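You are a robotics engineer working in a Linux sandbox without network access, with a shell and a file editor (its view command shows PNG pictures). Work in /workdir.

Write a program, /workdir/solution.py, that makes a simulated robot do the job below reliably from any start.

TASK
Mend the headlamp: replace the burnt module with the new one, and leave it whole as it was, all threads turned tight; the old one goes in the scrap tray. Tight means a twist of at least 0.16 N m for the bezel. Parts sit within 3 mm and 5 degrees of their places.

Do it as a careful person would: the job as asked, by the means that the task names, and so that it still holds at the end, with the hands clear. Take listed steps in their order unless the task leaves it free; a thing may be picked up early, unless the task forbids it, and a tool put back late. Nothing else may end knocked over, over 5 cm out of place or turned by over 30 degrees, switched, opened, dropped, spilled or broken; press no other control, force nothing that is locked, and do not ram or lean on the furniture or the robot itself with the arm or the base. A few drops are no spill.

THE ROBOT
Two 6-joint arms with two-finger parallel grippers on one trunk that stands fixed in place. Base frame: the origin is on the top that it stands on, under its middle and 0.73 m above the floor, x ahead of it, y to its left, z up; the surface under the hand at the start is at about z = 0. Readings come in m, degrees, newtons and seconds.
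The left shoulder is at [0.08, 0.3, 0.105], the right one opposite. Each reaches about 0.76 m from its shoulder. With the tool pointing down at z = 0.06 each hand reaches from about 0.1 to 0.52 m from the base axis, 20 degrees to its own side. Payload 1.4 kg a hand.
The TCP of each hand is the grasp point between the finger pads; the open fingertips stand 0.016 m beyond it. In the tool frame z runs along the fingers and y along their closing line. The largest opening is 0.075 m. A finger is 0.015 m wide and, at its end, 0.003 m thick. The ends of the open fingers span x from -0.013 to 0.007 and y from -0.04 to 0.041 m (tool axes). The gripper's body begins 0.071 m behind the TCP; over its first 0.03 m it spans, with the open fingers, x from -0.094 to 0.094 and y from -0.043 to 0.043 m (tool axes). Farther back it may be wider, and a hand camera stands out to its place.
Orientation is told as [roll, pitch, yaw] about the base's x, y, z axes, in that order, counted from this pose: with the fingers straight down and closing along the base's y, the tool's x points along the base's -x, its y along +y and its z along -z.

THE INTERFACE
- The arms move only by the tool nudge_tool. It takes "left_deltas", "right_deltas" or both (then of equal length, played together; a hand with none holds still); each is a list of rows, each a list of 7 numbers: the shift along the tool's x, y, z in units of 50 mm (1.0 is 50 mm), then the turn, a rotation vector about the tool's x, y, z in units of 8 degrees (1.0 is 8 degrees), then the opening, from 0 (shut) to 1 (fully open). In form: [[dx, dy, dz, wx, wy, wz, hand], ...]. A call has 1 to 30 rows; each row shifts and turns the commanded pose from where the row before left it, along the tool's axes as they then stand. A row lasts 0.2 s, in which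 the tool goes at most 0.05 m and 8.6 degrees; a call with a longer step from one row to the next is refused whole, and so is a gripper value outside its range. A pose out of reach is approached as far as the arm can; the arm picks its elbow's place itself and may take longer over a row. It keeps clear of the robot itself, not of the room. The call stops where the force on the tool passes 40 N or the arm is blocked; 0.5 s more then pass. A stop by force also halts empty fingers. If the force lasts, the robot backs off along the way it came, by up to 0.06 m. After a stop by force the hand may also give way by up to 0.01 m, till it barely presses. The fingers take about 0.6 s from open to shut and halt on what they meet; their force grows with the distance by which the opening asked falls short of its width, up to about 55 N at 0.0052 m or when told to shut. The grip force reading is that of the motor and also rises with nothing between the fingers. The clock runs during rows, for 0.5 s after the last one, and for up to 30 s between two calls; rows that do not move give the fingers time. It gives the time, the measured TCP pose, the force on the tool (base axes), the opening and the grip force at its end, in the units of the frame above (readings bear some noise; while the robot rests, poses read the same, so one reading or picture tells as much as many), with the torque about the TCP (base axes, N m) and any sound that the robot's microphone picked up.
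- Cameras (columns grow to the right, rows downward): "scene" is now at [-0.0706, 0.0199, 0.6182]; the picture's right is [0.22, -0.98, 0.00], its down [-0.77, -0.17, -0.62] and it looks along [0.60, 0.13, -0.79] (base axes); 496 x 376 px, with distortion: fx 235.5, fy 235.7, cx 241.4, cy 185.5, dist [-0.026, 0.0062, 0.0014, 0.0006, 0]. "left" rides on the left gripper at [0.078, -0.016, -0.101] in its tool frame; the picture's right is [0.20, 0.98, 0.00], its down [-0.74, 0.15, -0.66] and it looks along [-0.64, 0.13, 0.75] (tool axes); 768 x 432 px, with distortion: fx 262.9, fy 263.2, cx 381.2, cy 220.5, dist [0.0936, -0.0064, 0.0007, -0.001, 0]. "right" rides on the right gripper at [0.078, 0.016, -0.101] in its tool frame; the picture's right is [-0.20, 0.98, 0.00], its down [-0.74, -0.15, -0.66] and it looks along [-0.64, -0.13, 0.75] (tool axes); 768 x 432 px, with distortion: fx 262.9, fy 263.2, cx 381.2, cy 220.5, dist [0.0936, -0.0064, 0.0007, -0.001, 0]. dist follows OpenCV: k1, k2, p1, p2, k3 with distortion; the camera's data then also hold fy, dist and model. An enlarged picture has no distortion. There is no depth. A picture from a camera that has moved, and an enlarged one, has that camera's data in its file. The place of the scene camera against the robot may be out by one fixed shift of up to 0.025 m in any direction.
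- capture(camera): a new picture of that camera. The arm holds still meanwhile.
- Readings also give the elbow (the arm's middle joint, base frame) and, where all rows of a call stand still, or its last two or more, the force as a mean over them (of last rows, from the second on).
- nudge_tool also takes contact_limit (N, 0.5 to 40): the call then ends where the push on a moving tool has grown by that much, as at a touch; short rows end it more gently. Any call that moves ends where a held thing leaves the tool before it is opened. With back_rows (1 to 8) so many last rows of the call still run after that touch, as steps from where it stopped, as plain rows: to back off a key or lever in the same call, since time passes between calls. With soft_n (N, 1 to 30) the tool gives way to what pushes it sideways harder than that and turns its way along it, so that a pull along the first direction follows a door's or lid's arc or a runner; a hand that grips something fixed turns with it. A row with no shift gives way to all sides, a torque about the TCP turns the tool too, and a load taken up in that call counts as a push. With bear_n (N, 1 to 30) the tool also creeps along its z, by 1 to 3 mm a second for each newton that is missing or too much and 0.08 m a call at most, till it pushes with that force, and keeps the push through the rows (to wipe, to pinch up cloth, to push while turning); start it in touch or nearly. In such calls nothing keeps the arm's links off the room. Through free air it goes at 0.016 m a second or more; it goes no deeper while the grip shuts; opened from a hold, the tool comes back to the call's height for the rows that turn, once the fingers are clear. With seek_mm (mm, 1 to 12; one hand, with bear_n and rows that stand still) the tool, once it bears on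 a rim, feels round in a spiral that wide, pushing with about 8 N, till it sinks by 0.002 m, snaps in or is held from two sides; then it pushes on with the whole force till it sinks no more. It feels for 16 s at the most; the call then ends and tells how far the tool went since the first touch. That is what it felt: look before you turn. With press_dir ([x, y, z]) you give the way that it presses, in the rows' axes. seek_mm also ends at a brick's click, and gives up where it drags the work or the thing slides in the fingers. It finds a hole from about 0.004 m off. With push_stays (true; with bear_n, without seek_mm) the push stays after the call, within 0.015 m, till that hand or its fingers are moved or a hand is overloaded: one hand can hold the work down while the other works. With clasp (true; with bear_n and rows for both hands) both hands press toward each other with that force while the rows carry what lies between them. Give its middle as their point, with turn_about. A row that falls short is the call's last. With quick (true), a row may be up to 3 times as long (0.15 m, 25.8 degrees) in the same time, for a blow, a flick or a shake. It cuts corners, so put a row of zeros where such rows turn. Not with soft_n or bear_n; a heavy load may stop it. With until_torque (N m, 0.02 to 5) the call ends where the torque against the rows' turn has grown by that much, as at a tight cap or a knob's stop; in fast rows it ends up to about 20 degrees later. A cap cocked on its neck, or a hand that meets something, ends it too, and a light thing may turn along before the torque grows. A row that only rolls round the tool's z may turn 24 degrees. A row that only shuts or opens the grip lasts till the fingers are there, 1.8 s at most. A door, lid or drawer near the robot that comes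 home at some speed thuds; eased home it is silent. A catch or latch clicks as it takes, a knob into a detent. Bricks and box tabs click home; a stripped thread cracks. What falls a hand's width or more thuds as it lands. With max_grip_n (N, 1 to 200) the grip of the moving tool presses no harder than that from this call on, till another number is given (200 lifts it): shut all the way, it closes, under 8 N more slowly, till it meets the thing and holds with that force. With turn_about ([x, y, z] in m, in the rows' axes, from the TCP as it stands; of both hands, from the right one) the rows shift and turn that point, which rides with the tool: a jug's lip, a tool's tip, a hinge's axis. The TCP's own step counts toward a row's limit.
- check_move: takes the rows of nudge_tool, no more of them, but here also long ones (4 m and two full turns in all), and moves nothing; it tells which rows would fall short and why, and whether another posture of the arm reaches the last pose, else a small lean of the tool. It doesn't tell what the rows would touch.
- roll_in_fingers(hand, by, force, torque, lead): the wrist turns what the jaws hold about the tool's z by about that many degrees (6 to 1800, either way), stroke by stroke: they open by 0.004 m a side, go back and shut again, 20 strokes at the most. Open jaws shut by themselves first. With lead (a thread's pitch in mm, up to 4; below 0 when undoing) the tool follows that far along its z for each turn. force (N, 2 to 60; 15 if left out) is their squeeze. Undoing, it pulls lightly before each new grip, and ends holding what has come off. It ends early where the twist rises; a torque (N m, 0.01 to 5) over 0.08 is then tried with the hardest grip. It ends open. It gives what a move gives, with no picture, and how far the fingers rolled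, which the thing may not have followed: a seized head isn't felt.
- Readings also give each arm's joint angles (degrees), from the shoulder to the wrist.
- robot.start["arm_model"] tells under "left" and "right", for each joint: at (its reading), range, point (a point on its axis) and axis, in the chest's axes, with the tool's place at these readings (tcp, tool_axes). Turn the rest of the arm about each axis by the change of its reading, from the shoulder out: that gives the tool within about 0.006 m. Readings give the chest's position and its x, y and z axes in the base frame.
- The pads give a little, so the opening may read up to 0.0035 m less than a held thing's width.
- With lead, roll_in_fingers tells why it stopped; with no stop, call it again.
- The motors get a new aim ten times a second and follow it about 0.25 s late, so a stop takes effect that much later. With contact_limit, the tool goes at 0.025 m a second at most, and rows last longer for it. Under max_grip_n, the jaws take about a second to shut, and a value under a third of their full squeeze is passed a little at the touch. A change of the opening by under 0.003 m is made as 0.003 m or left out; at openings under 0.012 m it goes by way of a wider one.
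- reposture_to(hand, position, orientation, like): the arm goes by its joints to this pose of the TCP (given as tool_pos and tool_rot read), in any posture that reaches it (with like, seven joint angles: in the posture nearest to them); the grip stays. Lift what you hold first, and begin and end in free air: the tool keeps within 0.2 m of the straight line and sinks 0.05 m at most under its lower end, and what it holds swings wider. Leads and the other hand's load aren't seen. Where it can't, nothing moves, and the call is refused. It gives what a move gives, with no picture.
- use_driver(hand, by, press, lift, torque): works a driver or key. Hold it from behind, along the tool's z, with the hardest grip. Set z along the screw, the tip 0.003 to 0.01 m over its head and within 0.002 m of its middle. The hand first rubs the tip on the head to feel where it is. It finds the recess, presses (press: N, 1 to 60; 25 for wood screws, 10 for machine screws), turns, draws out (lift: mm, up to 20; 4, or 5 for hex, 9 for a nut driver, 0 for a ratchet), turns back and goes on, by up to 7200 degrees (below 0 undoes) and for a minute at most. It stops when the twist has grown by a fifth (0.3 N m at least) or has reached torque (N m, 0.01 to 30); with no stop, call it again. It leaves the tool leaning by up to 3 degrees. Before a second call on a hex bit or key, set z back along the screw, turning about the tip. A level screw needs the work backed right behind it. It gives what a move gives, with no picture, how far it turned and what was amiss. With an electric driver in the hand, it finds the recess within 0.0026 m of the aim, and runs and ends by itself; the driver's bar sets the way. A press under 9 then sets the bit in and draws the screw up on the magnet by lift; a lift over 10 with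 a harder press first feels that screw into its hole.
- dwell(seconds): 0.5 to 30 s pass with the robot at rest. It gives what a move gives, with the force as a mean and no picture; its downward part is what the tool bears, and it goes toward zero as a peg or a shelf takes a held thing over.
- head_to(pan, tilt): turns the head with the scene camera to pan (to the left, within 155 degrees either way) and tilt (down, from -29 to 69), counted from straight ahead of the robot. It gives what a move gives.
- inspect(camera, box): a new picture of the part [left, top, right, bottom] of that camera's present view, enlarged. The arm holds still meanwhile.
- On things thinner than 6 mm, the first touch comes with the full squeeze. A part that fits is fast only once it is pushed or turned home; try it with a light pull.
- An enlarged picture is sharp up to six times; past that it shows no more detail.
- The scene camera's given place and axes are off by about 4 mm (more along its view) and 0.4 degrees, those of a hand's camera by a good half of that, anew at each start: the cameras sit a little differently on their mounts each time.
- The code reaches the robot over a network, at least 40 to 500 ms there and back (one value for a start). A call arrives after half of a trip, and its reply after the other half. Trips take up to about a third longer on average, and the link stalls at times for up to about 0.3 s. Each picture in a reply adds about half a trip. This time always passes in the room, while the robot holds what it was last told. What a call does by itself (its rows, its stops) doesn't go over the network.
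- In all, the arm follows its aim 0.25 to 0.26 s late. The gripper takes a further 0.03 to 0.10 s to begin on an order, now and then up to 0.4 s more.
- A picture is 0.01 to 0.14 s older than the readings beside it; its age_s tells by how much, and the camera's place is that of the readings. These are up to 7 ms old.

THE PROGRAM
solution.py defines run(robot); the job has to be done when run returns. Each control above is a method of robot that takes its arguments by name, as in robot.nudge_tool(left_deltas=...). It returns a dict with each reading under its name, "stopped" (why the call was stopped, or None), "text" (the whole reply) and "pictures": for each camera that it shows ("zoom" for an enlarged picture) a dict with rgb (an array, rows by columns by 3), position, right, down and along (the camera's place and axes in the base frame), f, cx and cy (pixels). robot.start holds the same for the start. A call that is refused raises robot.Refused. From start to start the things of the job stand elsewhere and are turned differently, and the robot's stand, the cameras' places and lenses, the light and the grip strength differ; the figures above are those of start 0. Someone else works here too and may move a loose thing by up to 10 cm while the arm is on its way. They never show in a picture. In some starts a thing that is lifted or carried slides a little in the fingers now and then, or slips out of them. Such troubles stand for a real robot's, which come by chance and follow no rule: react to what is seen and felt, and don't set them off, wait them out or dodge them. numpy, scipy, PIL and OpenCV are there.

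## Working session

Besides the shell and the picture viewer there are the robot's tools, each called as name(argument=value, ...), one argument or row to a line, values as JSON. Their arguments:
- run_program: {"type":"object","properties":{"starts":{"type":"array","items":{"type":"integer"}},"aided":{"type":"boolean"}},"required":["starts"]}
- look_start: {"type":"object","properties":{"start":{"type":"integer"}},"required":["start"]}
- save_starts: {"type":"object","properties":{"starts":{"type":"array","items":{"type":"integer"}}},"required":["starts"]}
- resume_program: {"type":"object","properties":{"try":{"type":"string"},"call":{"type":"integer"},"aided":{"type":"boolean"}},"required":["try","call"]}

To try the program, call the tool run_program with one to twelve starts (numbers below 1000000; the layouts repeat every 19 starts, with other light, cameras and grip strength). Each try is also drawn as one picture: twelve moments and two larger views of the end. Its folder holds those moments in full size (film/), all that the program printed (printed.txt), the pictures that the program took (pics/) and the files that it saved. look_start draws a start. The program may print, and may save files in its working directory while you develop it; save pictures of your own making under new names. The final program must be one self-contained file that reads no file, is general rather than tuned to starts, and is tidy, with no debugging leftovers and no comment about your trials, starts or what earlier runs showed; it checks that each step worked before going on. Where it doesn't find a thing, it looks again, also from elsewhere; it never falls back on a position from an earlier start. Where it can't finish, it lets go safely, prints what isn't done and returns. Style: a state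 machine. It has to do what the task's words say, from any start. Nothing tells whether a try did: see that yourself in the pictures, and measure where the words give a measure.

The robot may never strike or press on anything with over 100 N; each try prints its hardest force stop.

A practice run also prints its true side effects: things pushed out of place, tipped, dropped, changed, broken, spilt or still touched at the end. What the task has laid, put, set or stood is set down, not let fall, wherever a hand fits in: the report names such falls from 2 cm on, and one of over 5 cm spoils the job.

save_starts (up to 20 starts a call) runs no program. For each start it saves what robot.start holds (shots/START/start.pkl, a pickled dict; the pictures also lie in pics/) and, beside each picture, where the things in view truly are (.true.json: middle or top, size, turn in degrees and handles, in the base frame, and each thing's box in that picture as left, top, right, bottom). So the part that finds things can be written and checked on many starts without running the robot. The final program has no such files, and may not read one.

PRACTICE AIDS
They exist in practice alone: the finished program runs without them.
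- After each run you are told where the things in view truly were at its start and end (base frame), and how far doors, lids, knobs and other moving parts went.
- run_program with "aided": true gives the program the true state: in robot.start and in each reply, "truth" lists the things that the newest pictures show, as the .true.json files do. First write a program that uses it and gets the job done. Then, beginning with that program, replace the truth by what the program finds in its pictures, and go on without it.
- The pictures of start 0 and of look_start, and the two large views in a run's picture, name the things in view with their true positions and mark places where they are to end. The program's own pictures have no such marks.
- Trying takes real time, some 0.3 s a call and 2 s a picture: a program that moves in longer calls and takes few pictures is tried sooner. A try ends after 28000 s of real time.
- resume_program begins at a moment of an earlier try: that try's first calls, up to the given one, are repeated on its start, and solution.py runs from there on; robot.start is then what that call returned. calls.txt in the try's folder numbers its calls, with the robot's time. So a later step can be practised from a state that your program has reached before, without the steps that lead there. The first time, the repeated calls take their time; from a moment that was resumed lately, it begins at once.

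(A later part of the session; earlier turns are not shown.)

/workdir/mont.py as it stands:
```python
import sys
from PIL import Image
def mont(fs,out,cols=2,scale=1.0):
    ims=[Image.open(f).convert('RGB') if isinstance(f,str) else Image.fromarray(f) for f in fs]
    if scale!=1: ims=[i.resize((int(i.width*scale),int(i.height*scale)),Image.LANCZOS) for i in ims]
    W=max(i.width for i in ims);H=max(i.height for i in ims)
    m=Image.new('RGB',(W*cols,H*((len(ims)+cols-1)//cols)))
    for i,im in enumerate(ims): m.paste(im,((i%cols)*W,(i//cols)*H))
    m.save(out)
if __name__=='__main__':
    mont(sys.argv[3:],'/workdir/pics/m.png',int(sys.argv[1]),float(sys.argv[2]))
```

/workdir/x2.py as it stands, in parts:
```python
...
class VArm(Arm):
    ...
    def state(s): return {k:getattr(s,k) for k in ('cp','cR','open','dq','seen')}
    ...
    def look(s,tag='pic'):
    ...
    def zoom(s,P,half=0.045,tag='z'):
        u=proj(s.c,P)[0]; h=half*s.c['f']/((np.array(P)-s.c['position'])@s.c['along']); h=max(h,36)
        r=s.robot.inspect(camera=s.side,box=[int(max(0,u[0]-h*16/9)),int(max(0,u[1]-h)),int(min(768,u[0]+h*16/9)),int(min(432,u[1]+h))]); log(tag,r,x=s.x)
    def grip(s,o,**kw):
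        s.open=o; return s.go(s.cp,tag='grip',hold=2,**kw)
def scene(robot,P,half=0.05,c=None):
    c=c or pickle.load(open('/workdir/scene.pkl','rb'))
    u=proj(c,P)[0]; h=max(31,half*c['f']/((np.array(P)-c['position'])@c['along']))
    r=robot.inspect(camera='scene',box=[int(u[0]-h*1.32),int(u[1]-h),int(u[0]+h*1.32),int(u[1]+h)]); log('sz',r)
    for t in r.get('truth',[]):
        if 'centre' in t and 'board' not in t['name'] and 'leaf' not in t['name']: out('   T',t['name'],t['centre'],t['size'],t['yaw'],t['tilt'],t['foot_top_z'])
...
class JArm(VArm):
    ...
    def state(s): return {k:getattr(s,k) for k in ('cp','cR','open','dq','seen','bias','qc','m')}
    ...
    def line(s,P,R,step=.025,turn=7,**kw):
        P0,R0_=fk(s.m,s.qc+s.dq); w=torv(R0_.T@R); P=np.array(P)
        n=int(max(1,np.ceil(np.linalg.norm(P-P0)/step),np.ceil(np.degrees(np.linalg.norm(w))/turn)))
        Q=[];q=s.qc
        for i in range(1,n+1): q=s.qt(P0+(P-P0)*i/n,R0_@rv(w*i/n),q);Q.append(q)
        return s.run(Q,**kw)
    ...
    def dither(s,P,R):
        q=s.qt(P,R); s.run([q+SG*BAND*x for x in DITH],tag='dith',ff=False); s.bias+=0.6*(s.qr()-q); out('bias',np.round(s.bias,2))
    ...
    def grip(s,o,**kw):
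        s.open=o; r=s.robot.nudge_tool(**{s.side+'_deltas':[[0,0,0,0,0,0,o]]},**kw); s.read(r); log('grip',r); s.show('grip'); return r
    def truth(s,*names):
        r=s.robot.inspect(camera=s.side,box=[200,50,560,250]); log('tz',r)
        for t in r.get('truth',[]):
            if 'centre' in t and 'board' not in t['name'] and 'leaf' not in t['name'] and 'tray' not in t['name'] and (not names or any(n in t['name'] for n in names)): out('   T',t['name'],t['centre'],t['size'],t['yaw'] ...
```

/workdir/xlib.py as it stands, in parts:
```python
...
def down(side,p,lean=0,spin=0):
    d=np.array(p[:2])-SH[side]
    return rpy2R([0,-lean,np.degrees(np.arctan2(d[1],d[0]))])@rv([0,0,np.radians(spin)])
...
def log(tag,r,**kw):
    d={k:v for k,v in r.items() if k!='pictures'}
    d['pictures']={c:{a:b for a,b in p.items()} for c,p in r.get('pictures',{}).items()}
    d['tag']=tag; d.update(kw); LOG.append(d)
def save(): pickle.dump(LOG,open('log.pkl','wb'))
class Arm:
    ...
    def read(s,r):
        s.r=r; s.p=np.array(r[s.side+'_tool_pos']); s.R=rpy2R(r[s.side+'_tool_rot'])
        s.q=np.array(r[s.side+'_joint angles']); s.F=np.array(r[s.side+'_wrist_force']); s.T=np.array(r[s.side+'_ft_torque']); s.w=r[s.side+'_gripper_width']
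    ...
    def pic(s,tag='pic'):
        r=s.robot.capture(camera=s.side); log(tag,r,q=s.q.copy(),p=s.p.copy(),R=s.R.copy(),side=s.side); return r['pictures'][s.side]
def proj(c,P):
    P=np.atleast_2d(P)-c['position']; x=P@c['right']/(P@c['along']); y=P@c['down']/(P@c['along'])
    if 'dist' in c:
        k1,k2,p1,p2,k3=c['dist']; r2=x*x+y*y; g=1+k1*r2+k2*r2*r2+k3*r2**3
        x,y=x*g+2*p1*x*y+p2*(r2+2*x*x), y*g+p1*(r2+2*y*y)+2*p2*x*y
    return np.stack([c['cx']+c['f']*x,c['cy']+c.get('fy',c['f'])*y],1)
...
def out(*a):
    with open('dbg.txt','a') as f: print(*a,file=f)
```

```bash
cd /workdir; for d in $(ls -d runs/*|tail -1); do echo $d; grep -v "^bias\|^dith\|T new\|T scrap" $d/dbg.txt | cut -c1-200; ls $d/pics/*zoom.png; tail -1 $d/calls.txt; done
```

```text
runs/009_start6
grip t=159.7 stop=None true=[319.1 -50.1  75.8] [ -0.  -0. -46.] q=[36.7 20.  92.2 67.  87.9 83.9] F=[-2.1 -0.9  0.3] T=[ 0.01 -0.02 -0.01] w=0.0461 g=16.2
   T lens [0.32, -0.05, 0.08] [0.035, 0.035, 0.016] -89.0 0 [0.072, 0.088]
   T bezel [0.32, -0.05, 0.072] [0.047, 0.047, 0.048] 75.0 0 [0.048, 0.096]
   T headlamp body [0.319, -0.05, 0.031] [0.304, 0.054, 0.038] -89.0 0 [0.012, 0.05]
run t=161.2 stop=None true=[320.9 -48.8  86.2] [  0.4  -0.1 -45.9] q=[36.7 19.9 90.  69.  88.  83.9] F=[ 3.5  1.7 -0.4] T=[ 0.04 -0.02  0.02] w=0.0461 g=16.2
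   T lens [0.32, -0.05, 0.08] [0.035, 0.035, 0.016] -89.0 0 [0.072, 0.088]
   T bezel [0.322, -0.049, 0.082] [0.047, 0.047, 0.048] 75.0 0 [0.057, 0.106]
   T headlamp body [0.319, -0.05, 0.031] [0.304, 0.054, 0.038] -89.0 0 [0.012, 0.05]
run t=162.5 stop=None true=[321.  -49.4  94.8] [  0.3  -0.1 -46. ] q=[36.6 19.8 88.2 71.  88.  83.9] F=[ 0.3 -0.4 -1.4] T=[ 0.04 -0.02  0.  ] w=0.0461 g=16.4
   T lens [0.32, -0.05, 0.08] [0.035, 0.035, 0.016] -89.0 0 [0.072, 0.088]
   T bezel [0.322, -0.049, 0.09] [0.047, 0.047, 0.048] 75.0 0 [0.066, 0.114]
   T headlamp body [0.319, -0.05, 0.031] [0.304, 0.054, 0.038] -89.0 0 [0.012, 0.05]
run t=163.8 stop=None true=[321.6 -49.8 104.2] [  0.1  -0.1 -46.1] q=[36.5 19.8 86.  73.3 88.  83.8] F=[ 0.5 -0.3 -1.4] T=[ 0.04 -0.03  0.02] w=0.0461 g=15.7
   T reflector [0.32, -0.05, 0.066] [0.035, 0.035, 0.023] -89.0 0 [0.055, 0.078]
   T lens [0.32, -0.05, 0.08] [0.035, 0.035, 0.016] -89.0 0 [0.072, 0.088]
   T bezel [0.322, -0.049, 0.1] [0.047, 0.047, 0.048] 75.0 0 [0.075, 0.124]
   T headlamp body [0.319, -0.05, 0.031] [0.304, 0.054, 0.038] -89.0 0 [0.012, 0.05]
run t=165.1 stop=None true=[320.9 -50.1 112.7] [ -0.   -0.1 -46.1] q=[36.5 19.8 84.1 75.4 88.  83.8] F=[-2.6 -1.2 -1.9] T=[ 0.03 -0.02 -0.02] w=0.0461 g=16.3
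   T reflector [0.32, -0.05, 0.067] [0.035, 0.035, 0.023] -89.0 0 [0.055, 0.078]
   T lens [0.321, -0.05, 0.08] [0.035, 0.035, 0.016] -89.0 0 [0.072, 0.088]
   T bezel [0.322, -0.049, 0.109] [0.047, 0.047, 0.048] 75.0 0 [0.084, 0.133]
   T headlamp body [0.319, -0.05, 0.031] [0.304, 0.054, 0.038] -89.0 0 [0.012, 0.05]
run t=166.5 stop=None true=[321.8 -49.8 126.8] [  0.3  -0.1 -46.1] q=[36.5 19.8 80.9 78.3 88.  83.8] F=[-0.9 -0.4 -0.6] T=[ 0.05 -0.05 -0.01] w=0.0461 g=15.8
   T reflector [0.32, -0.05, 0.067] [0.035, 0.035, 0.023] -89.0 0 [0.055, 0.078]
   T lens [0.321, -0.05, 0.08] [0.035, 0.035, 0.016] -89.0 0 [0.072, 0.088]
   T bezel [0.322, -0.048, 0.123] [0.047, 0.047, 0.048] 75.0 0 [0.098, 0.147]
   T headlamp body [0.319, -0.05, 0.031] [0.304, 0.054, 0.038] -89.0 0 [0.012, 0.05]
   T reflector [0.32, -0.05, 0.067] [0.035, 0.035, 0.023] -89.0 0 [0.055, 0.078]
   T lens [0.321, -0.05, 0.08] [0.035, 0.035, 0.016] -89.0 0 [0.072, 0.088]
   T bezel [0.322, -0.048, 0.123] [0.047, 0.047, 0.048] 75.0 0 [0.098, 0.147]
   T headlamp body [0.319, -0.05, 0.031] [0.304, 0.054, 0.038] -89.0 0 [0.012, 0.05]
run t=168.6 stop=None true=[ 251.1 -170.3  126.5] [  0.1  -0.3 -25.7] q=[ 25.4  -4.3 108.7  74.7  88.1  52.3] F=[2.4 2.6 1.4] T=[-0.01  0.02  0.  ] w=0.0461 g=16.3
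run t=169.8 stop=None true=[ 250.7 -169.7   54.9] [ -0.1  -0.1 -25.7] q=[ 25.6  -1.8 122.8  58.3  88.1  52.5] F=[0.3 0.7 2.1] T=[ 0.02  0.05 -0.02] w=0.0461 g=16.1
run t=171.8 stop=None true=[ 251.2 -169.6   40. ] [ -0.1  -0.1 -25.7] q=[ 25.6  -0.6 125.2  54.7  88.1  52.5] F=[1.6 0.4 6.4] T=[-0.19  0.09  0.  ] w=0.0461 g=16.1
   T lens [0.321, -0.05, 0.08] [0.035, 0.035, 0.016] -89.0 0 [0.072, 0.088]
   T bezel [0.25, -0.168, 0.036] [0.047, 0.047, 0.048] 95.0 0 [0.012, 0.061]
   T headlamp body [0.319, -0.05, 0.031] [0.304, 0.054, 0.038] -89.0 0 [0.012, 0.05]
grip t=173.5 stop=None true=[ 250.3 -169.5   40.6] [ -0.2  -0.1 -25.6] q=[ 25.7  -0.7 125.2  54.9  88.1  52.5] F=[-0.7  0.  -0.5] T=[ 0.01  0.01 -0.02] w=0.075 g=0.0
run t=174.9 stop=None true=[ 251.7 -169.7  130.5] [  0.4  -0.5 -25.7] q=[ 25.4  -4.5 108.   75.2  88.1  52.3] F=[-0.8 -0.7 -1.2] T=[ 0.02 -0.04  0.  ] w=0.075 g=0.1
   T lens [0.321, -0.05, 0.08] [0.035, 0.035, 0.016] -89.0 0 [0.072, 0.088]
   T bezel [0.25, -0.169, 0.036] [0.047, 0.047, 0.048] 95.0 0 [0.012, 0.061]
   T headlamp body [0.319, -0.05, 0.031] [0.304, 0.054, 0.038] -89.0 0 [0.012, 0.05]
   T reflector [0.32, -0.05, 0.067] [0.035, 0.035, 0.023] -89.0 0 [0.055, 0.078]
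   T lens [0.321, -0.05, 0.08] [0.035, 0.035, 0.016] -89.0 0 [0.072, 0.088]
   T bezel [0.25, -0.169, 0.036] [0.047, 0.047, 0.048] 95.0 0 [0.012, 0.061]
   T headlamp body [0.319, -0.05, 0.031] [0.304, 0.054, 0.038] -89.0 0 [0.012, 0.05]
run t=178.1 stop=None true=[303.1 -68.8 125. ] [-0.  -0.2 43.9] q=[43.3 23.3 76.4 79.4 87.9  0.6] F=[1.  1.5 1.4] T=[-0.01  0.02 -0.03] w=0.075 g=0.0
look [303.1 -69.2 125.2] [-0.02 -0.15 43.79] jump [-0.  -0.4  0.2] dq [ 0.3   0.61 -0.95  1.11  2.11 -0.79] 0.24 [13 36 30 23]
run t=179.4 stop=None true=[272.6 -98.9 121.5] [-0.  -0.3 43.9] q=[43.1 13.2 90.8 74.9 87.9  0.4] F=[2.4 1.7 1.2] T=[-0.05  0.02 -0.04] w=0.075 g=0.2
run t=180.8 stop=None true=[271.2 -98.7  71.5] [  0.1 -25.7  43.7] q=[ 43.3  -8.8 126.4  36.   87.7   0.7] F=[2.2 1.3 0.6] T=[-0.05  0.05 -0.03] w=0.075 g=0.1
look [268.8 -98.5  69.4] [ -0.1  -25.28  44.16] jump [-2.4  0.2 -2.1] dq [ 0.78  0.69 -0.63  1.08  2.31 -0.79] 0.21 [ 7 50 15  0]
   T reflector [0.32, -0.05, 0.067] [0.035, 0.035, 0.023] -89.0 0 [0.055, 0.078]
   T lens [0.321, -0.05, 0.08] [0.035, 0.035, 0.016] -89.0 0 [0.072, 0.088]
   T bezel [0.25, -0.169, 0.036] [0.047, 0.047, 0.048] 95.0 0 [0.012, 0.061]
   T burnt module [0.32, -0.05, 0.054] [0.024, 0.024, 0.021] -89.0 0 [0.043, 0.064]
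   T headlamp body [0.319, -0.05, 0.031] [0.304, 0.054, 0.038] -89.0 0 [0.012, 0.05]
runs/009_start6/pics/096_zoom.png
runs/009_start6/pics/098_zoom.png
runs/009_start6/pics/101_zoom.png
runs/009_start6/pics/103_zoom.png
runs/009_start6/pics/105_zoom.png
runs/009_start6/pics/107_zoom.png
runs/009_start6/pics/108_zoom.png
runs/009_start6/pics/113_zoom.png
runs/009_start6/pics/116_zoom.png
runs/009_start6/pics/117_zoom.png
runs/009_start6/pics/120_zoom.png
runs/009_start6/pics/125_zoom.png
runs/009_start6/pics/126_zoom.png
105 181.2 s inspect
```

```bash
cd /workdir/runs/009_start6/pics; python3 /workdir/mont.py 2 1 105_zoom.png 117_zoom.png 120_zoom.png 125_zoom.png
```

```text
(no output)
```

View /workdir/pics/m.png

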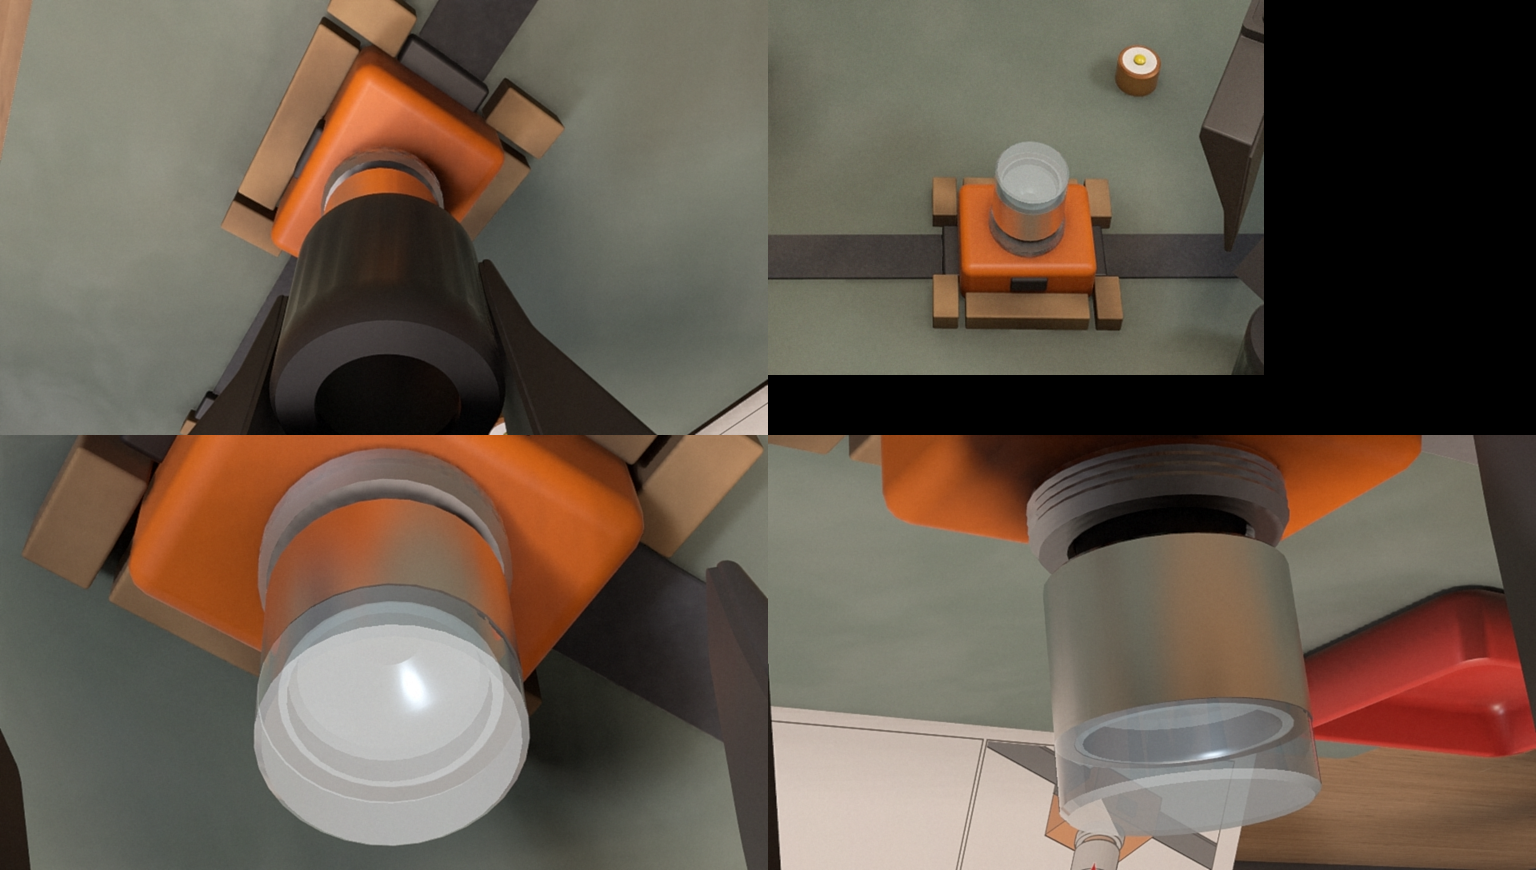

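```bash
cd /workdir
cat > solution.py <<'EOF'
import sys,os
sys.path.insert(0,'/workdir')
from x2 import *
def run(robot):
    L=np.array([.32,-.05,0]); side='right'
    a=JArm(robot,side,[.365,-.05,.012],pickle.load(open('/workdir/runs/009_start6/state.pkl','rb')))
    a.dq=np.array([.35,.6,-.9,1.0,2.1,-.9])
    R=down(side,L,0,0)
    a.line(L+[-.05,-.05,.125],R); a.line(L+[0,0,.125],R)
    G=L+[0,0,.079]
    a.line(G,R,step=.01); a.dither(G,R); a.zoom
    a.look(); a.dq=np.array([.35,.6,-.9,1.0,2.1,-.9]); a.zoom(L+[0,0,.07],.03)
    a.grip(0,max_grip_n=15); a.truth('refl','lens','burnt')
    for z in (.01,.02,.04):
        a.line(G+[0,0,z],R,step=.004); a.truth('refl','lens','burnt')
    # underside seen by left hand
    b=JArm(robot,'left',[.365,-.05,.012]); b.m=pickle.load(open('/workdir/shots/6/start.pkl','rb'))['arm_model']['left']
    p=np.array([.36,-.05,.2]); a.line(p,down(side,p,30,0))
    p=np.array([.40,0.02,.25]); a.line(p,down(side,p,75,0)); a.truth('refl','lens')
    pb=np.array([.33,.17,.14]); b.line(pb,down('left',pb,10,0)); b.line(pb,down('left',pb,30,20))
    b.pic()
    scene(robot,p,.02)
    B=np.array([.25,-.11,0]); R2=down(side,B,0,0)
    a.line(L+[-.05,-.05,.15],down(side,L,10,0))
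    b.line([.35,.3,.14],down('left',[.35,.3,.14],5))
    a.line(B+[0,0,.125],R2); a.line(B+[0,0,.055],R2)
    a.line(B+[0,0,.033],R2,step=.003); a.truth('refl','lens')
    a.look(); a.zoom(B+[0,0,.03],.03)
    a.grip(.7); a.line(B+[0,0,.10],R2); a.grip(1); a.truth('refl','lens')
    a.look(); a.zoom(B+[0,0,.03],.03)
    a.line(L+[0,0,.09],R); a.look(); a.zoom(L+[0,0,.055],.02)
    scene(robot,L+[0,0,.06],0.02)
    pickle.dump(a.state(),open(f'state.pkl','wb'))
    save()
EOF
```

```text
(no output)
```

resume_program(
  try="009_start6",
  call=105,
  aided=true,
)

```text
start 6: the program crashed; ended at 204 s after 21 calls; force stops 0; side effects: lamp reflector is still touched; lamp lens is still touched; picture: runs/010_start6/film.png
truly, at the start (base frame, m): new module middle [0.434, -0.12, 0.023], turned -35.0 degrees; lens middle [0.32, -0.05, 0.08], turned -90.0 degrees; bezel middle [0.32, -0.05, 0.067], turned -90.0 degrees; scrap tray top [0.415, 0.135, 0.016], turned -90.0 degrees; scrap tray middle [0.415, 0.135, 0.022], turned -90.0 degrees; headlamp board middle [0.365, -0.05, 0.012], turned -90.0 degrees; headlamp body middle [0.319, -0.05, 0.031], turned -90.0 degrees; headlamp leaflet middle [0.633, -0.05, 0.133], turned -90.0 degrees
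truly, at the end (base frame, m): new module middle [0.434, -0.12, 0.023], turned -35.0 degrees; reflector middle [0.403, 0.026, 0.235], turned -61.0 degrees; lens middle [0.394, 0.017, 0.239], turned -60.0 degrees; bezel middle [0.25, -0.169, 0.036], turned 95.0 degrees; burnt module middle [0.32, -0.051, 0.054], turned -89.0 degrees; scrap tray top [0.415, 0.135, 0.016], turned -90.0 degrees; scrap tray middle [0.415, 0.135, 0.022], turned -90.0 degrees; headlamp body middle [0.319, -0.05, 0.031], turned -89.0 degrees; headlamp board middle [0.365, -0.05, 0.012], turned -90.0 degrees; headlamp leaflet middle [0.633, -0.05, 0.133], turned -90.0 degrees; light switch rocker middle [0.735, -0.15, 0.463], turned to 7.0 degrees (shut -7.0, open 7.0)
truly, parts that move: light switch rocker turns from -7 (shut) to 7 (open) degrees: 7 at the start, 7 to 7 on the way, 7 at the end
Traceback (most recent call last):
  File "solution.py", line 22, in run
    scene(robot,p,.02)
    ~~~~~^^^^^^^^^^^^^
  File "/workdir/x2.py", line 71, in scene
    if 'centre' in t and 'board' not in t['name'] and 'leaf' not in t['name']: out('   T',t['name'],t['centre'],t['size'],t['yaw'],t['tilt'],t['foot_top_z'])
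                                                                                                                ~^^^^^^^^
KeyError: 'size'
```

```bash
cd /workdir; for d in $(ls -d runs/*|tail -1); do echo $d; grep -v "^bias\|^dith\|T new\|T scrap\|T head" $d/dbg.txt | cut -c1-170; ls $d/pics/; tail -1 $d/calls.txt; done | grep -v json
```

```text
runs/010_start6
run t=182.6 stop=None true=[270.5 -99.2 123.6] [ 0.1 -0.1 43.9] q=[43.3 13.  90.5 75.6 87.8  0.6] F=[-2.  -2.7 -1.1] T=[ 0.02 -0.03 -0.02] w=0.075 g=0.1
run t=183.8 stop=None true=[321.6 -48.5 124.8] [ 0.1 -0.4 43.9] q=[43.5 30.2 66.3 82.4 87.9  0.8] F=[-3.2 -3.4 -2.3] T=[ 0.01 -0.04  0.02] w=0.075 g=0.0
run t=185.5 stop=None true=[320.9 -50.6  74.4] [-0.   0.5 43.7] q=[43.4 30.2 77.9 71.7 87.9  0.9] F=[0.6 0.3 0.7] T=[0.02 0.03 0.  ] w=0.075 g=0.1
look [320.6 -48.3  77.3] [ 0.03 -0.16 43.9 ] jump [-1.1  0.6 -0.8] dq [ 0.54  0.49 -0.55  0.73  2.16 -0.66] 0.24 [ 7 28 28  0]
grip t=192.1 stop=None true=[321.5 -49.   78. ] [-0.  -0.1 43.9] q=[43.5 29.9 77.4 71.9 87.9  0.7] F=[-0.2 -0.4 -0.4] T=[0.01 0.   0.02] w=0.0337 g=14.3
   T reflector [0.32, -0.05, 0.067] [0.035, 0.035, 0.023] -89.0 0 [0.055, 0.078]
   T lens [0.32, -0.05, 0.08] [0.035, 0.035, 0.016] -89.0 0 [0.072, 0.088]
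run t=193.5 stop=None true=[320.8 -50.   86.6] [-0.   0.2 44. ] q=[43.5 29.8 75.5 74.1 87.9  0.7] F=[-1.5 -0.4 -1.9] T=[ 0.03 -0.01  0.  ] w=0.0337 g=14.7
   T reflector [0.32, -0.051, 0.075] [0.035, 0.035, 0.023] -89.0 0 [0.063, 0.087]
   T lens [0.32, -0.05, 0.089] [0.035, 0.035, 0.016] -89.0 0 [0.081, 0.097]
   T burnt module [0.32, -0.051, 0.054] [0.024, 0.024, 0.021] -89.0 0 [0.043, 0.064]
run t=194.8 stop=None true=[321.1 -50.   96.1] [-0.   0.1 43.9] q=[43.4 29.8 73.4 76.2 87.9  0.7] F=[ 0.  -0.1 -0.9] T=[0.03 0.   0.02] w=0.0337 g=14.8
   T reflector [0.32, -0.05, 0.085] [0.035, 0.035, 0.023] -89.0 0 [0.073, 0.096]
   T lens [0.32, -0.05, 0.098] [0.035, 0.035, 0.016] -89.0 0 [0.09, 0.106]
   T burnt module [0.32, -0.051, 0.054] [0.024, 0.024, 0.021] -89.0 0 [0.043, 0.064]
run t=196.8 stop=None true=[320.9 -50.1 119.4] [-0.  -0.2 44. ] q=[43.4 29.8 68.1 81.1 87.9  0.6] F=[-3.1 -3.3 -2.3] T=[-0.01 -0.04 -0.06] w=0.0337 g=13.7
   T reflector [0.32, -0.05, 0.109] [0.035, 0.035, 0.023] -89.0 0 [0.097, 0.12]
   T lens [0.32, -0.05, 0.122] [0.035, 0.035, 0.016] -89.0 0 [0.114, 0.13]
   T burnt module [0.32, -0.051, 0.054] [0.024, 0.024, 0.021] -89.0 0 [0.043, 0.064]
run t=198.5 stop=None true=[359.3 -49.9 200.8] [  0.2 -30.1  39.7] q=[39.5  9.  80.  60.2 87.8  1. ] F=[2.2 2.3 1.2] T=[-0.07 -0.02  0.01] w=0.0337 g=15.0
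run t=200.6 stop=None true=[398.6  19.7 247.2] [ -0.1 -74.6  43.5] q=[ 43.   -6.3 113.6  -2.6  87.9   0.9] F=[1.9 0.2 0.5] T=[0.   0.04 0.06] w=0.0337 g=15.5
   T reflector [0.403, 0.026, 0.235] [0.035, 0.035, 0.023] -61.0 74 [0.208, 0.262]
   T lens [0.394, 0.017, 0.239] [0.035, 0.035, 0.016] -60.0 74 [0.213, 0.265]
run t=202.5 stop=None true=[330.  170.  140.1] [ -0.3 -10.  -25.3] q=[25.5  6.5 93.4 70.1 89.7  0.3] F=[ 2.8 -1.   1.2] T=[ 0.02  0.04 -0.01] w=0.075 g=0.1
run t=204.2 stop=None true=[329.7 170.6 140.9] [ 11.3 -28.1 -48.5] q=[ 29.1 -12.6 114.8  47.7  91.8 -17. ] F=[ 2.7 -1.4  1.4] T=[0.02 0.04 0.02] w=0.075 g=0.0
   T reflector [0.403, 0.026, 0.235] [0.035, 0.035, 0.023] -61.0 74 [0.208, 0.262]
   T lens [0.394, 0.017, 0.239] [0.035, 0.035, 0.016] -60.0 74 [0.213, 0.265]
   T bezel [0.25, -0.169, 0.036] [0.047, 0.047, 0.048] 95.0 0 [0.012, 0.061]
   T burnt module [0.32, -0.051, 0.054] [0.024, 0.024, 0.021] -89.0 0 [0.043, 0.064]
127_zoom.png
133_right.png
134_zoom.png
136_zoom.png
138_zoom.png
140_zoom.png
143_zoom.png
146_zoom.png
149_left.png
150_zoom.png
126 204.4 s inspect
```

```bash
cd /workdir; sed -i "s/if 'centre' in t and 'board'/if 'foot_top_z' in t and 'switch' not in t['name'] and 'board'/" x2.py; cd runs/010_start6/pics; python3 /workdir/mont.py 2 1 134_zoom.png 138_zoom.png 149_left.png 150_zoom.png; cd /workdir; python3 - <<'EOF'
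s=open('solution.py').read()
s=s.replace("    b.pic()\n","    c=b.pic(); u=proj(c,[.403,.026,.235])[0]; out(u)\n    if 60<u[0]<700 and 40<u[1]<400: robot.inspect(camera='left',box=[int(u[0]-80),int(u[1]-45),int(u[0]+80),int(min(432,u[1]+45))])\n")
s=s.replace("p=np.array([.40,0.02,.25]); a.line(p,down(side,p,75,0))","p=np.array([.36,0.02,.16]); a.line(p,down(side,p,60,0)); a.line(p,down(side,p,85,0))")
s=s.replace("pb=np.array([.33,.17,.14]); b.line(pb,down('left',pb,10,0)); b.line(pb,down('left',pb,30,20))","pb=np.array([.40,.2,.12]); b.line(pb,down('left',pb,10,0)); b.line(pb,down('left',pb,10,90))")
s=s.replace("    b.line([.35,.3,.14],down('left',[.35,.3,.14],5))\n","    b.line([.35,.3,.13],down('left',[.35,.3,.14],5))\n")
open('solution.py','w').write(s)
EOF
```

```text
(no output)
```

View /workdir/pics/m.png

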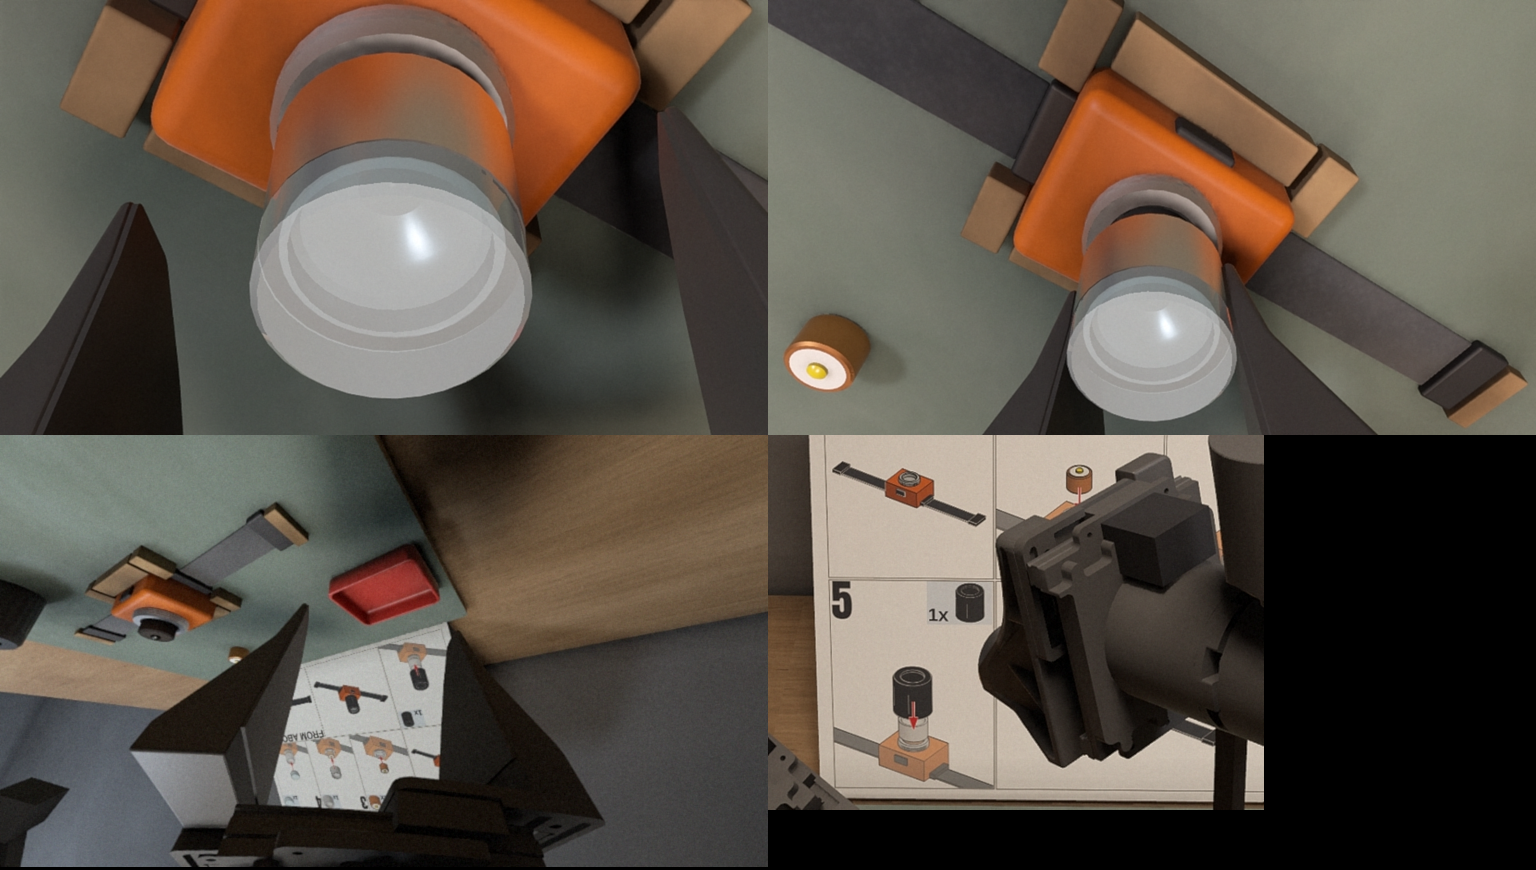

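```bash
cd /workdir; cat > solution.py <<'EOF'
import sys,os
sys.path.insert(0,'/workdir')
from x2 import *
def run(robot):
    L=np.array([.32,-.05,0]); side='right'
    a=JArm(robot,side,[.365,-.05,.012],pickle.load(open('/workdir/runs/009_start6/state.pkl','rb')))
    DQ=np.array([.35,.6,-.9,1.0,2.1,-.9]); a.dq=DQ
    R=down(side,L,0,0)
    a.line(L+[-.05,-.05,.125],R); a.line(L+[0,0,.125],R)
    G=L+[0,0,.079]
    a.line(G,R,step=.01); a.dither(G,R)
    a.grip(0,max_grip_n=15)
    a.line(G+[0,0,.035],R,step=.004)
    B=np.array([.24,-.05,0]); R2=down(side,B,0,0)
    a.line(B+[0,0,.114],R2); a.line(B+[0,0,.055],R2)
    a.line(B+[0,0,.033],R2,step=.003); a.truth('refl','lens')
    a.look(); a.zoom(B+[0,0,.03],.03)
    a.grip(.7); a.line(B+[0,0,.10],R2); a.grip(1); a.truth('refl','lens')
    a.look(); a.zoom(B+[0,0,.03],.03)
    a.line(L+[0,0,.10],R); a.look(); a.dq=DQ
    G=L+[0,0,.069]; a.line(G+[0,0,.01],R); a.dither(G+[0,0,.01],R); a.look(); a.dq=DQ; a.zoom(L+[0,0,.055],.02)
    a.line(G,R,step=.003)
    a.grip(0,max_grip_n=15); a.truth('burnt'); a.look(); a.dq=DQ; a.zoom(L+[0,0,.055],.02)
    a.line(G+[0,0,.012],R,step=.003); a.truth('burnt'); a.look(); a.dq=DQ; a.zoom(L+[0,0,.055],.02)
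    a.line(G+[0,0,.025],R,step=.005); a.line(G+[0.025,0.025,.02],R); a.look(); a.dq=DQ; a.zoom(L+[0,0,.048],.02)
    scene(robot,L+[0,0,.06],0.02)
    a.line(G+[-0.035,-0.035,.015],R); a.look(); a.dq=DQ; a.zoom(L+[0,0,.048],.02)
    pickle.dump(a.state(),open(f'state.pkl','wb'))
    save()
EOF
```

```text
(no output)
```

resume_program(
  try="009_start6",
  call=105,
  aided=true,
)

```text
start 6: the program ran to its end; ended at 220 s after 41 calls; force stops 0; side effects: lamp body was pushed out of place; lamp body is still touched; picture: runs/011_start6/film.png
truly, at the start (base frame, m): new module middle [0.434, -0.12, 0.023], turned -35.0 degrees; lens middle [0.32, -0.05, 0.08], turned -90.0 degrees; bezel middle [0.32, -0.05, 0.067], turned -90.0 degrees; scrap tray top [0.415, 0.135, 0.016], turned -90.0 degrees; scrap tray middle [0.415, 0.135, 0.022], turned -90.0 degrees; headlamp board middle [0.365, -0.05, 0.012], turned -90.0 degrees; headlamp body middle [0.319, -0.05, 0.031], turned -90.0 degrees; headlamp leaflet middle [0.633, -0.05, 0.133], turned -90.0 degrees
truly, at the end (base frame, m): new module middle [0.434, -0.12, 0.023], turned -35.0 degrees; reflector middle [0.24, -0.054, 0.024], turned -79.0 degrees; lens middle [0.24, -0.054, 0.037], turned -79.0 degrees; bezel middle [0.25, -0.169, 0.036], turned 95.0 degrees; burnt module middle [0.287, -0.084, 0.07], turned -90.0 degrees; scrap tray top [0.415, 0.135, 0.016], turned -90.0 degrees; headlamp body middle [0.285, -0.084, 0.048], turned -90.0 degrees; headlamp board middle [0.365, -0.05, 0.012], turned -90.0 degrees; scrap tray middle [0.415, 0.135, 0.022], turned -90.0 degrees; headlamp leaflet middle [0.633, -0.05, 0.133], turned -90.0 degrees
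```

```bash
cd /workdir; for d in $(ls -d runs/*|tail -1); do echo $d; grep -v "^bias\|^dith\|T new\|T scrap\|T head\|^run" $d/dbg.txt | cut -c1-170; ls $d/pics/ | grep zoom.png | xargs; tail -1 $d/calls.txt; done | grep -v json
```

```text
runs/011_start6
grip t=191.8 stop=None true=[320.8 -49.5  76.3] [ 0.1  0.2 43.8] q=[43.5 30.  77.6 71.8 87.8  0.8] F=[1.  1.4 0. ] T=[-0.02  0.01 -0.02] w=0.0338 g=15.4
   T reflector [0.24, -0.054, 0.024] [0.035, 0.035, 0.023] -79.0 0 [0.012, 0.035]
   T lens [0.24, -0.054, 0.037] [0.035, 0.035, 0.016] -79.0 0 [0.029, 0.045]
look [240.2 -51.9  32.3] [ 0.02  0.02 53.99] jump [ 0.4 -0.9 -1.3] dq [ 0.23  0.82 -0.84  0.98  2.16 -0.96] 0.2 [ 0 57 16  0]
grip t=200.6 stop=None true=[240.4 -52.2  32.1] [ 0.   0.  53.9] q=[ 53.7  19.5 102.8  56.8  87.8   1. ] F=[-0.2  0.5  0.6] T=[0.01 0.   0.  ] w=0.0527 g=0.2
grip t=202.8 stop=None true=[242.3 -50.3 101.8] [ 0.  -0.6 54.1] q=[53.7 16.6 90.5 71.4 87.8  0.8] F=[-0.5 -1.3 -1. ] T=[ 0.05 -0.01  0.02] w=0.0746 g=0.1
   T reflector [0.24, -0.054, 0.024] [0.035, 0.035, 0.023] -79.0 0 [0.012, 0.035]
   T lens [0.24, -0.054, 0.037] [0.035, 0.035, 0.016] -79.0 0 [0.029, 0.045]
look [242.4 -50.3 101.9] [-0.03 -0.61 54.1 ] jump [0.1 0.  0. ] dq [ 0.24  0.8  -0.83  0.96  2.2  -0.96] 0.23 [ 0 54 12  0]
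look [320.8 -48.6 103.2] [ 0.03 -0.79 44.21] jump [-1.2  1.5  2.2] dq [ 0.51  0.44 -0.86  0.95  2.15 -0.91] 0.23 [10 23 30  0]
look [320.  -49.6  77.9] [ 0.06 -0.15 44.09] jump [-0.8 -0.5 -0.2] dq [ 0.36  0.35 -0.48  0.81  2.03 -0.93] 0.24 [ 7 27 24  0]
grip t=213.5 stop=None true=[319.1 -51.7  65.8] [-0.1  0.5 43.8] q=[43.5 29.9 80.3 69.5 88.   0.9] F=[ 0.1 -0.9  0.1] T=[0.03 0.03 0.  ] w=0.0362 g=15.3
   T burnt module [0.32, -0.05, 0.054] [0.024, 0.024, 0.021] -89.0 0 [0.043, 0.064]
look [318.2 -51.6  65.8] [-0.08  0.5  44.01] jump [-0.8  0.1 -0. ] dq [ 0.45  0.5  -0.74  0.96  2.08 -0.96] 0.21 [ 0 22 30  0]
   T burnt module [0.321, -0.049, 0.065] [0.024, 0.024, 0.021] -90.0 2 [0.054, 0.076]
look [319.3 -51.   77.8] [-0.14  0.35 44.04] jump [-0.2  0.2 -0.1] dq [ 0.42  0.58 -0.86  0.96  2.14 -0.92] 0.24 [ 1 25 30  0]
look [346.7 -24.6  87.7] [-0.06 -0.49 44.01] jump [1.2 0.6 0.1] dq [ 0.28  0.8  -1.29  1.04  2.04 -1.03] 0.24 [ 0  8 26  0]
   T lens [0.24, -0.054, 0.037] [0.035, 0.035, 0.016] -79.0 0 [0.029, 0.045]
   T bezel [0.25, -0.169, 0.036] [0.047, 0.047, 0.048] 95.0 0 [0.012, 0.061]
   T burnt module [0.349, -0.022, 0.076] [0.024, 0.024, 0.021] -90.0 2 [0.065, 0.087]
look [285.1 -85.   82.6] [-0.03  0.17 44.03] jump [-1.6  0.5 -0.3] dq [ 0.62  0.61 -0.81  1.09  2.12 -0.81] 0.22 [ 6 47 33  8]
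128_zoom.png 139_zoom.png 141_zoom.png 146_zoom.png 148_zoom.png 154_zoom.png 158_zoom.png 160_zoom.png 162_zoom.png 164_zoom.png 168_zoom.png 169_zoom.png 172_zoom.png
146 220.0 s inspect
```

```bash
cd /workdir/runs/011_start6/pics; python3 /workdir/mont.py 2 0.9 141_zoom.png 148_zoom.png 154_zoom.png 160_zoom.png 164_zoom.png 169_zoom.png
```

```text
(no output)
```

View /workdir/pics/m.png

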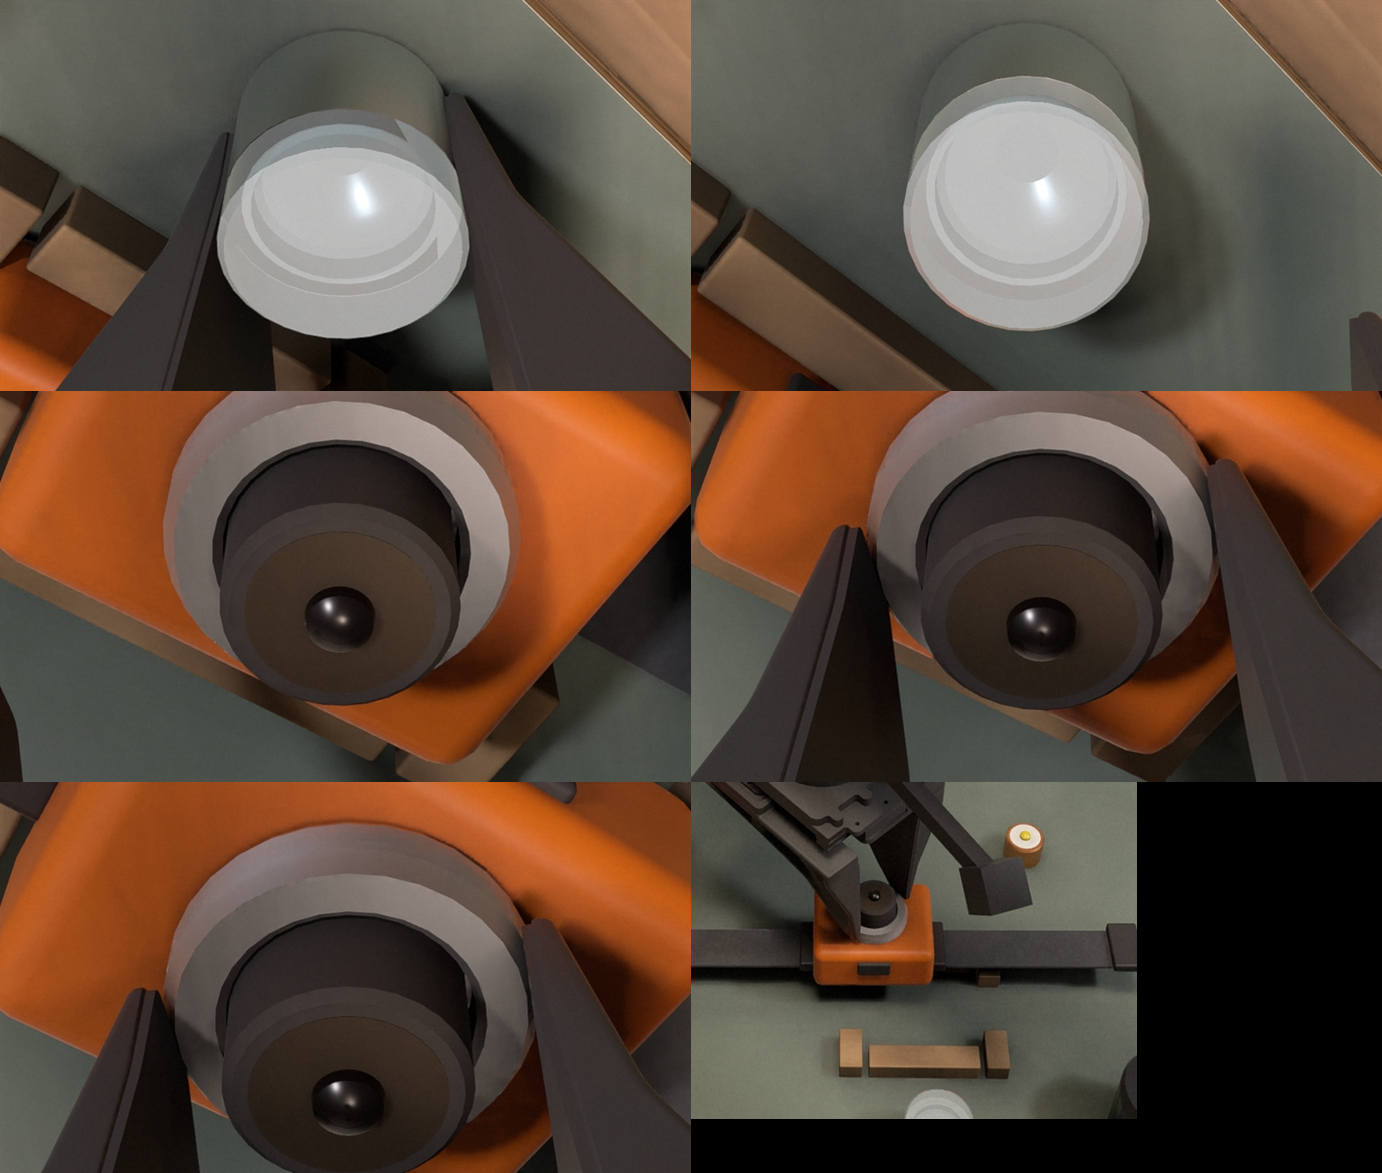

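```bash
cd /workdir
cat > solution.py <<'EOF'
import sys,os
sys.path.insert(0,'/workdir')
from x2 import *
def run(robot):
    T={t['name']:t for t in robot.start['truth'] if 'centre' in t}
    L=np.array(T['bezel']['centre']); L[2]=0
    log('start',robot.start)
    for side in ('right','left'):
        a=JArm(robot,side,T['headlamp board']['centre']); home=(a.p.copy(),a.R.copy())
        sg=-1 if side=='right' else 1
        a.line(a.p+[-0.03,0,0.03],down(side,a.p,8))
        p=L+[0,sg*0.02,.14]
        for lean,sp in ((10,0),(5,45),(0,90),(5,-45),(0,-90),(20,0)):
            a.line(p,down(side,p,lean,sp)); a.dither(p,down(side,p,lean,sp)); a.pic()
            if side=='right' or sp==0:
              r=robot.inspect(camera=side,box=[190,0,574,216]); log('z',r,side=side)
        p=np.array([.25,sg*.2,.16]); a.line(p,down(side,p,15,0))
        for o in (1,.5,0):
            a.grip(o); a.pic('fing')
            for box in ([200,140,424,266],[344,140,568,266],[140,216,524,432],[280,216,664,432]):
                r=robot.inspect(camera=side,box=box); log('fz',r,side=side,w=a.w,p=a.p,R=a.R)
        a.grip(1)
        a.line(home[0],home[1])
    save()
EOF
```

```text
(no output)
```

run_program(
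  starts=[4],
  aided=true,
)

```text
start 4: the program ran to its end; ended at 106 s after 88 calls; force stops 0; side effects: none; picture: runs/012_start4/film.png
truly, at the start (base frame, m): new module middle [0.329, -0.15, 0.023], turned 168.0 degrees; lens middle [0.22, 0.0, 0.08], turned -90.0 degrees; bezel middle [0.22, 0.0, 0.067], turned -90.0 degrees; scrap tray top [0.316, 0.021, 0.016], turned -118.0 degrees; scrap tray middle [0.316, 0.021, 0.022], turned -118.0 degrees; headlamp leaflet middle [0.533, 0.0, 0.133], turned -90.0 degrees; headlamp board middle [0.265, 0.0, 0.012], turned -90.0 degrees; headlamp body middle [0.219, 0.0, 0.031], turned -90.0 degrees
truly, at the end (base frame, m): new module middle [0.329, -0.15, 0.023], turned 168.0 degrees; lens middle [0.22, 0.0, 0.08], turned -90.0 degrees; bezel middle [0.22, 0.0, 0.067], turned -90.0 degrees; scrap tray top [0.316, 0.021, 0.016], turned -118.0 degrees; scrap tray middle [0.316, 0.021, 0.022], turned -118.0 degrees; headlamp leaflet middle [0.533, 0.0, 0.133], turned -90.0 degrees; headlamp board middle [0.265, 0.0, 0.012], turned -90.0 degrees; headlamp body middle [0.219, 0.0, 0.031], turned -90.0 degrees
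```

```bash
cd /workdir; d=$(ls -d runs/*|tail -1); echo $d; python3 -c "
import pickle
from mont import mont
L=pickle.load(open('$d/log.pkl','rb'))
F=[l for l in L if l['tag']=='fz']
print([l['w'] for l in F[::4]])
mont([F[i]['pictures']['zoom']['rgb'] for i in (0,1,2,3,8,10)],'pics/m.png',2)
"
```

```text
runs/012_start4
[0.075, 0.0381, 0.0, 0.075, 0.0381, 0.0]
```

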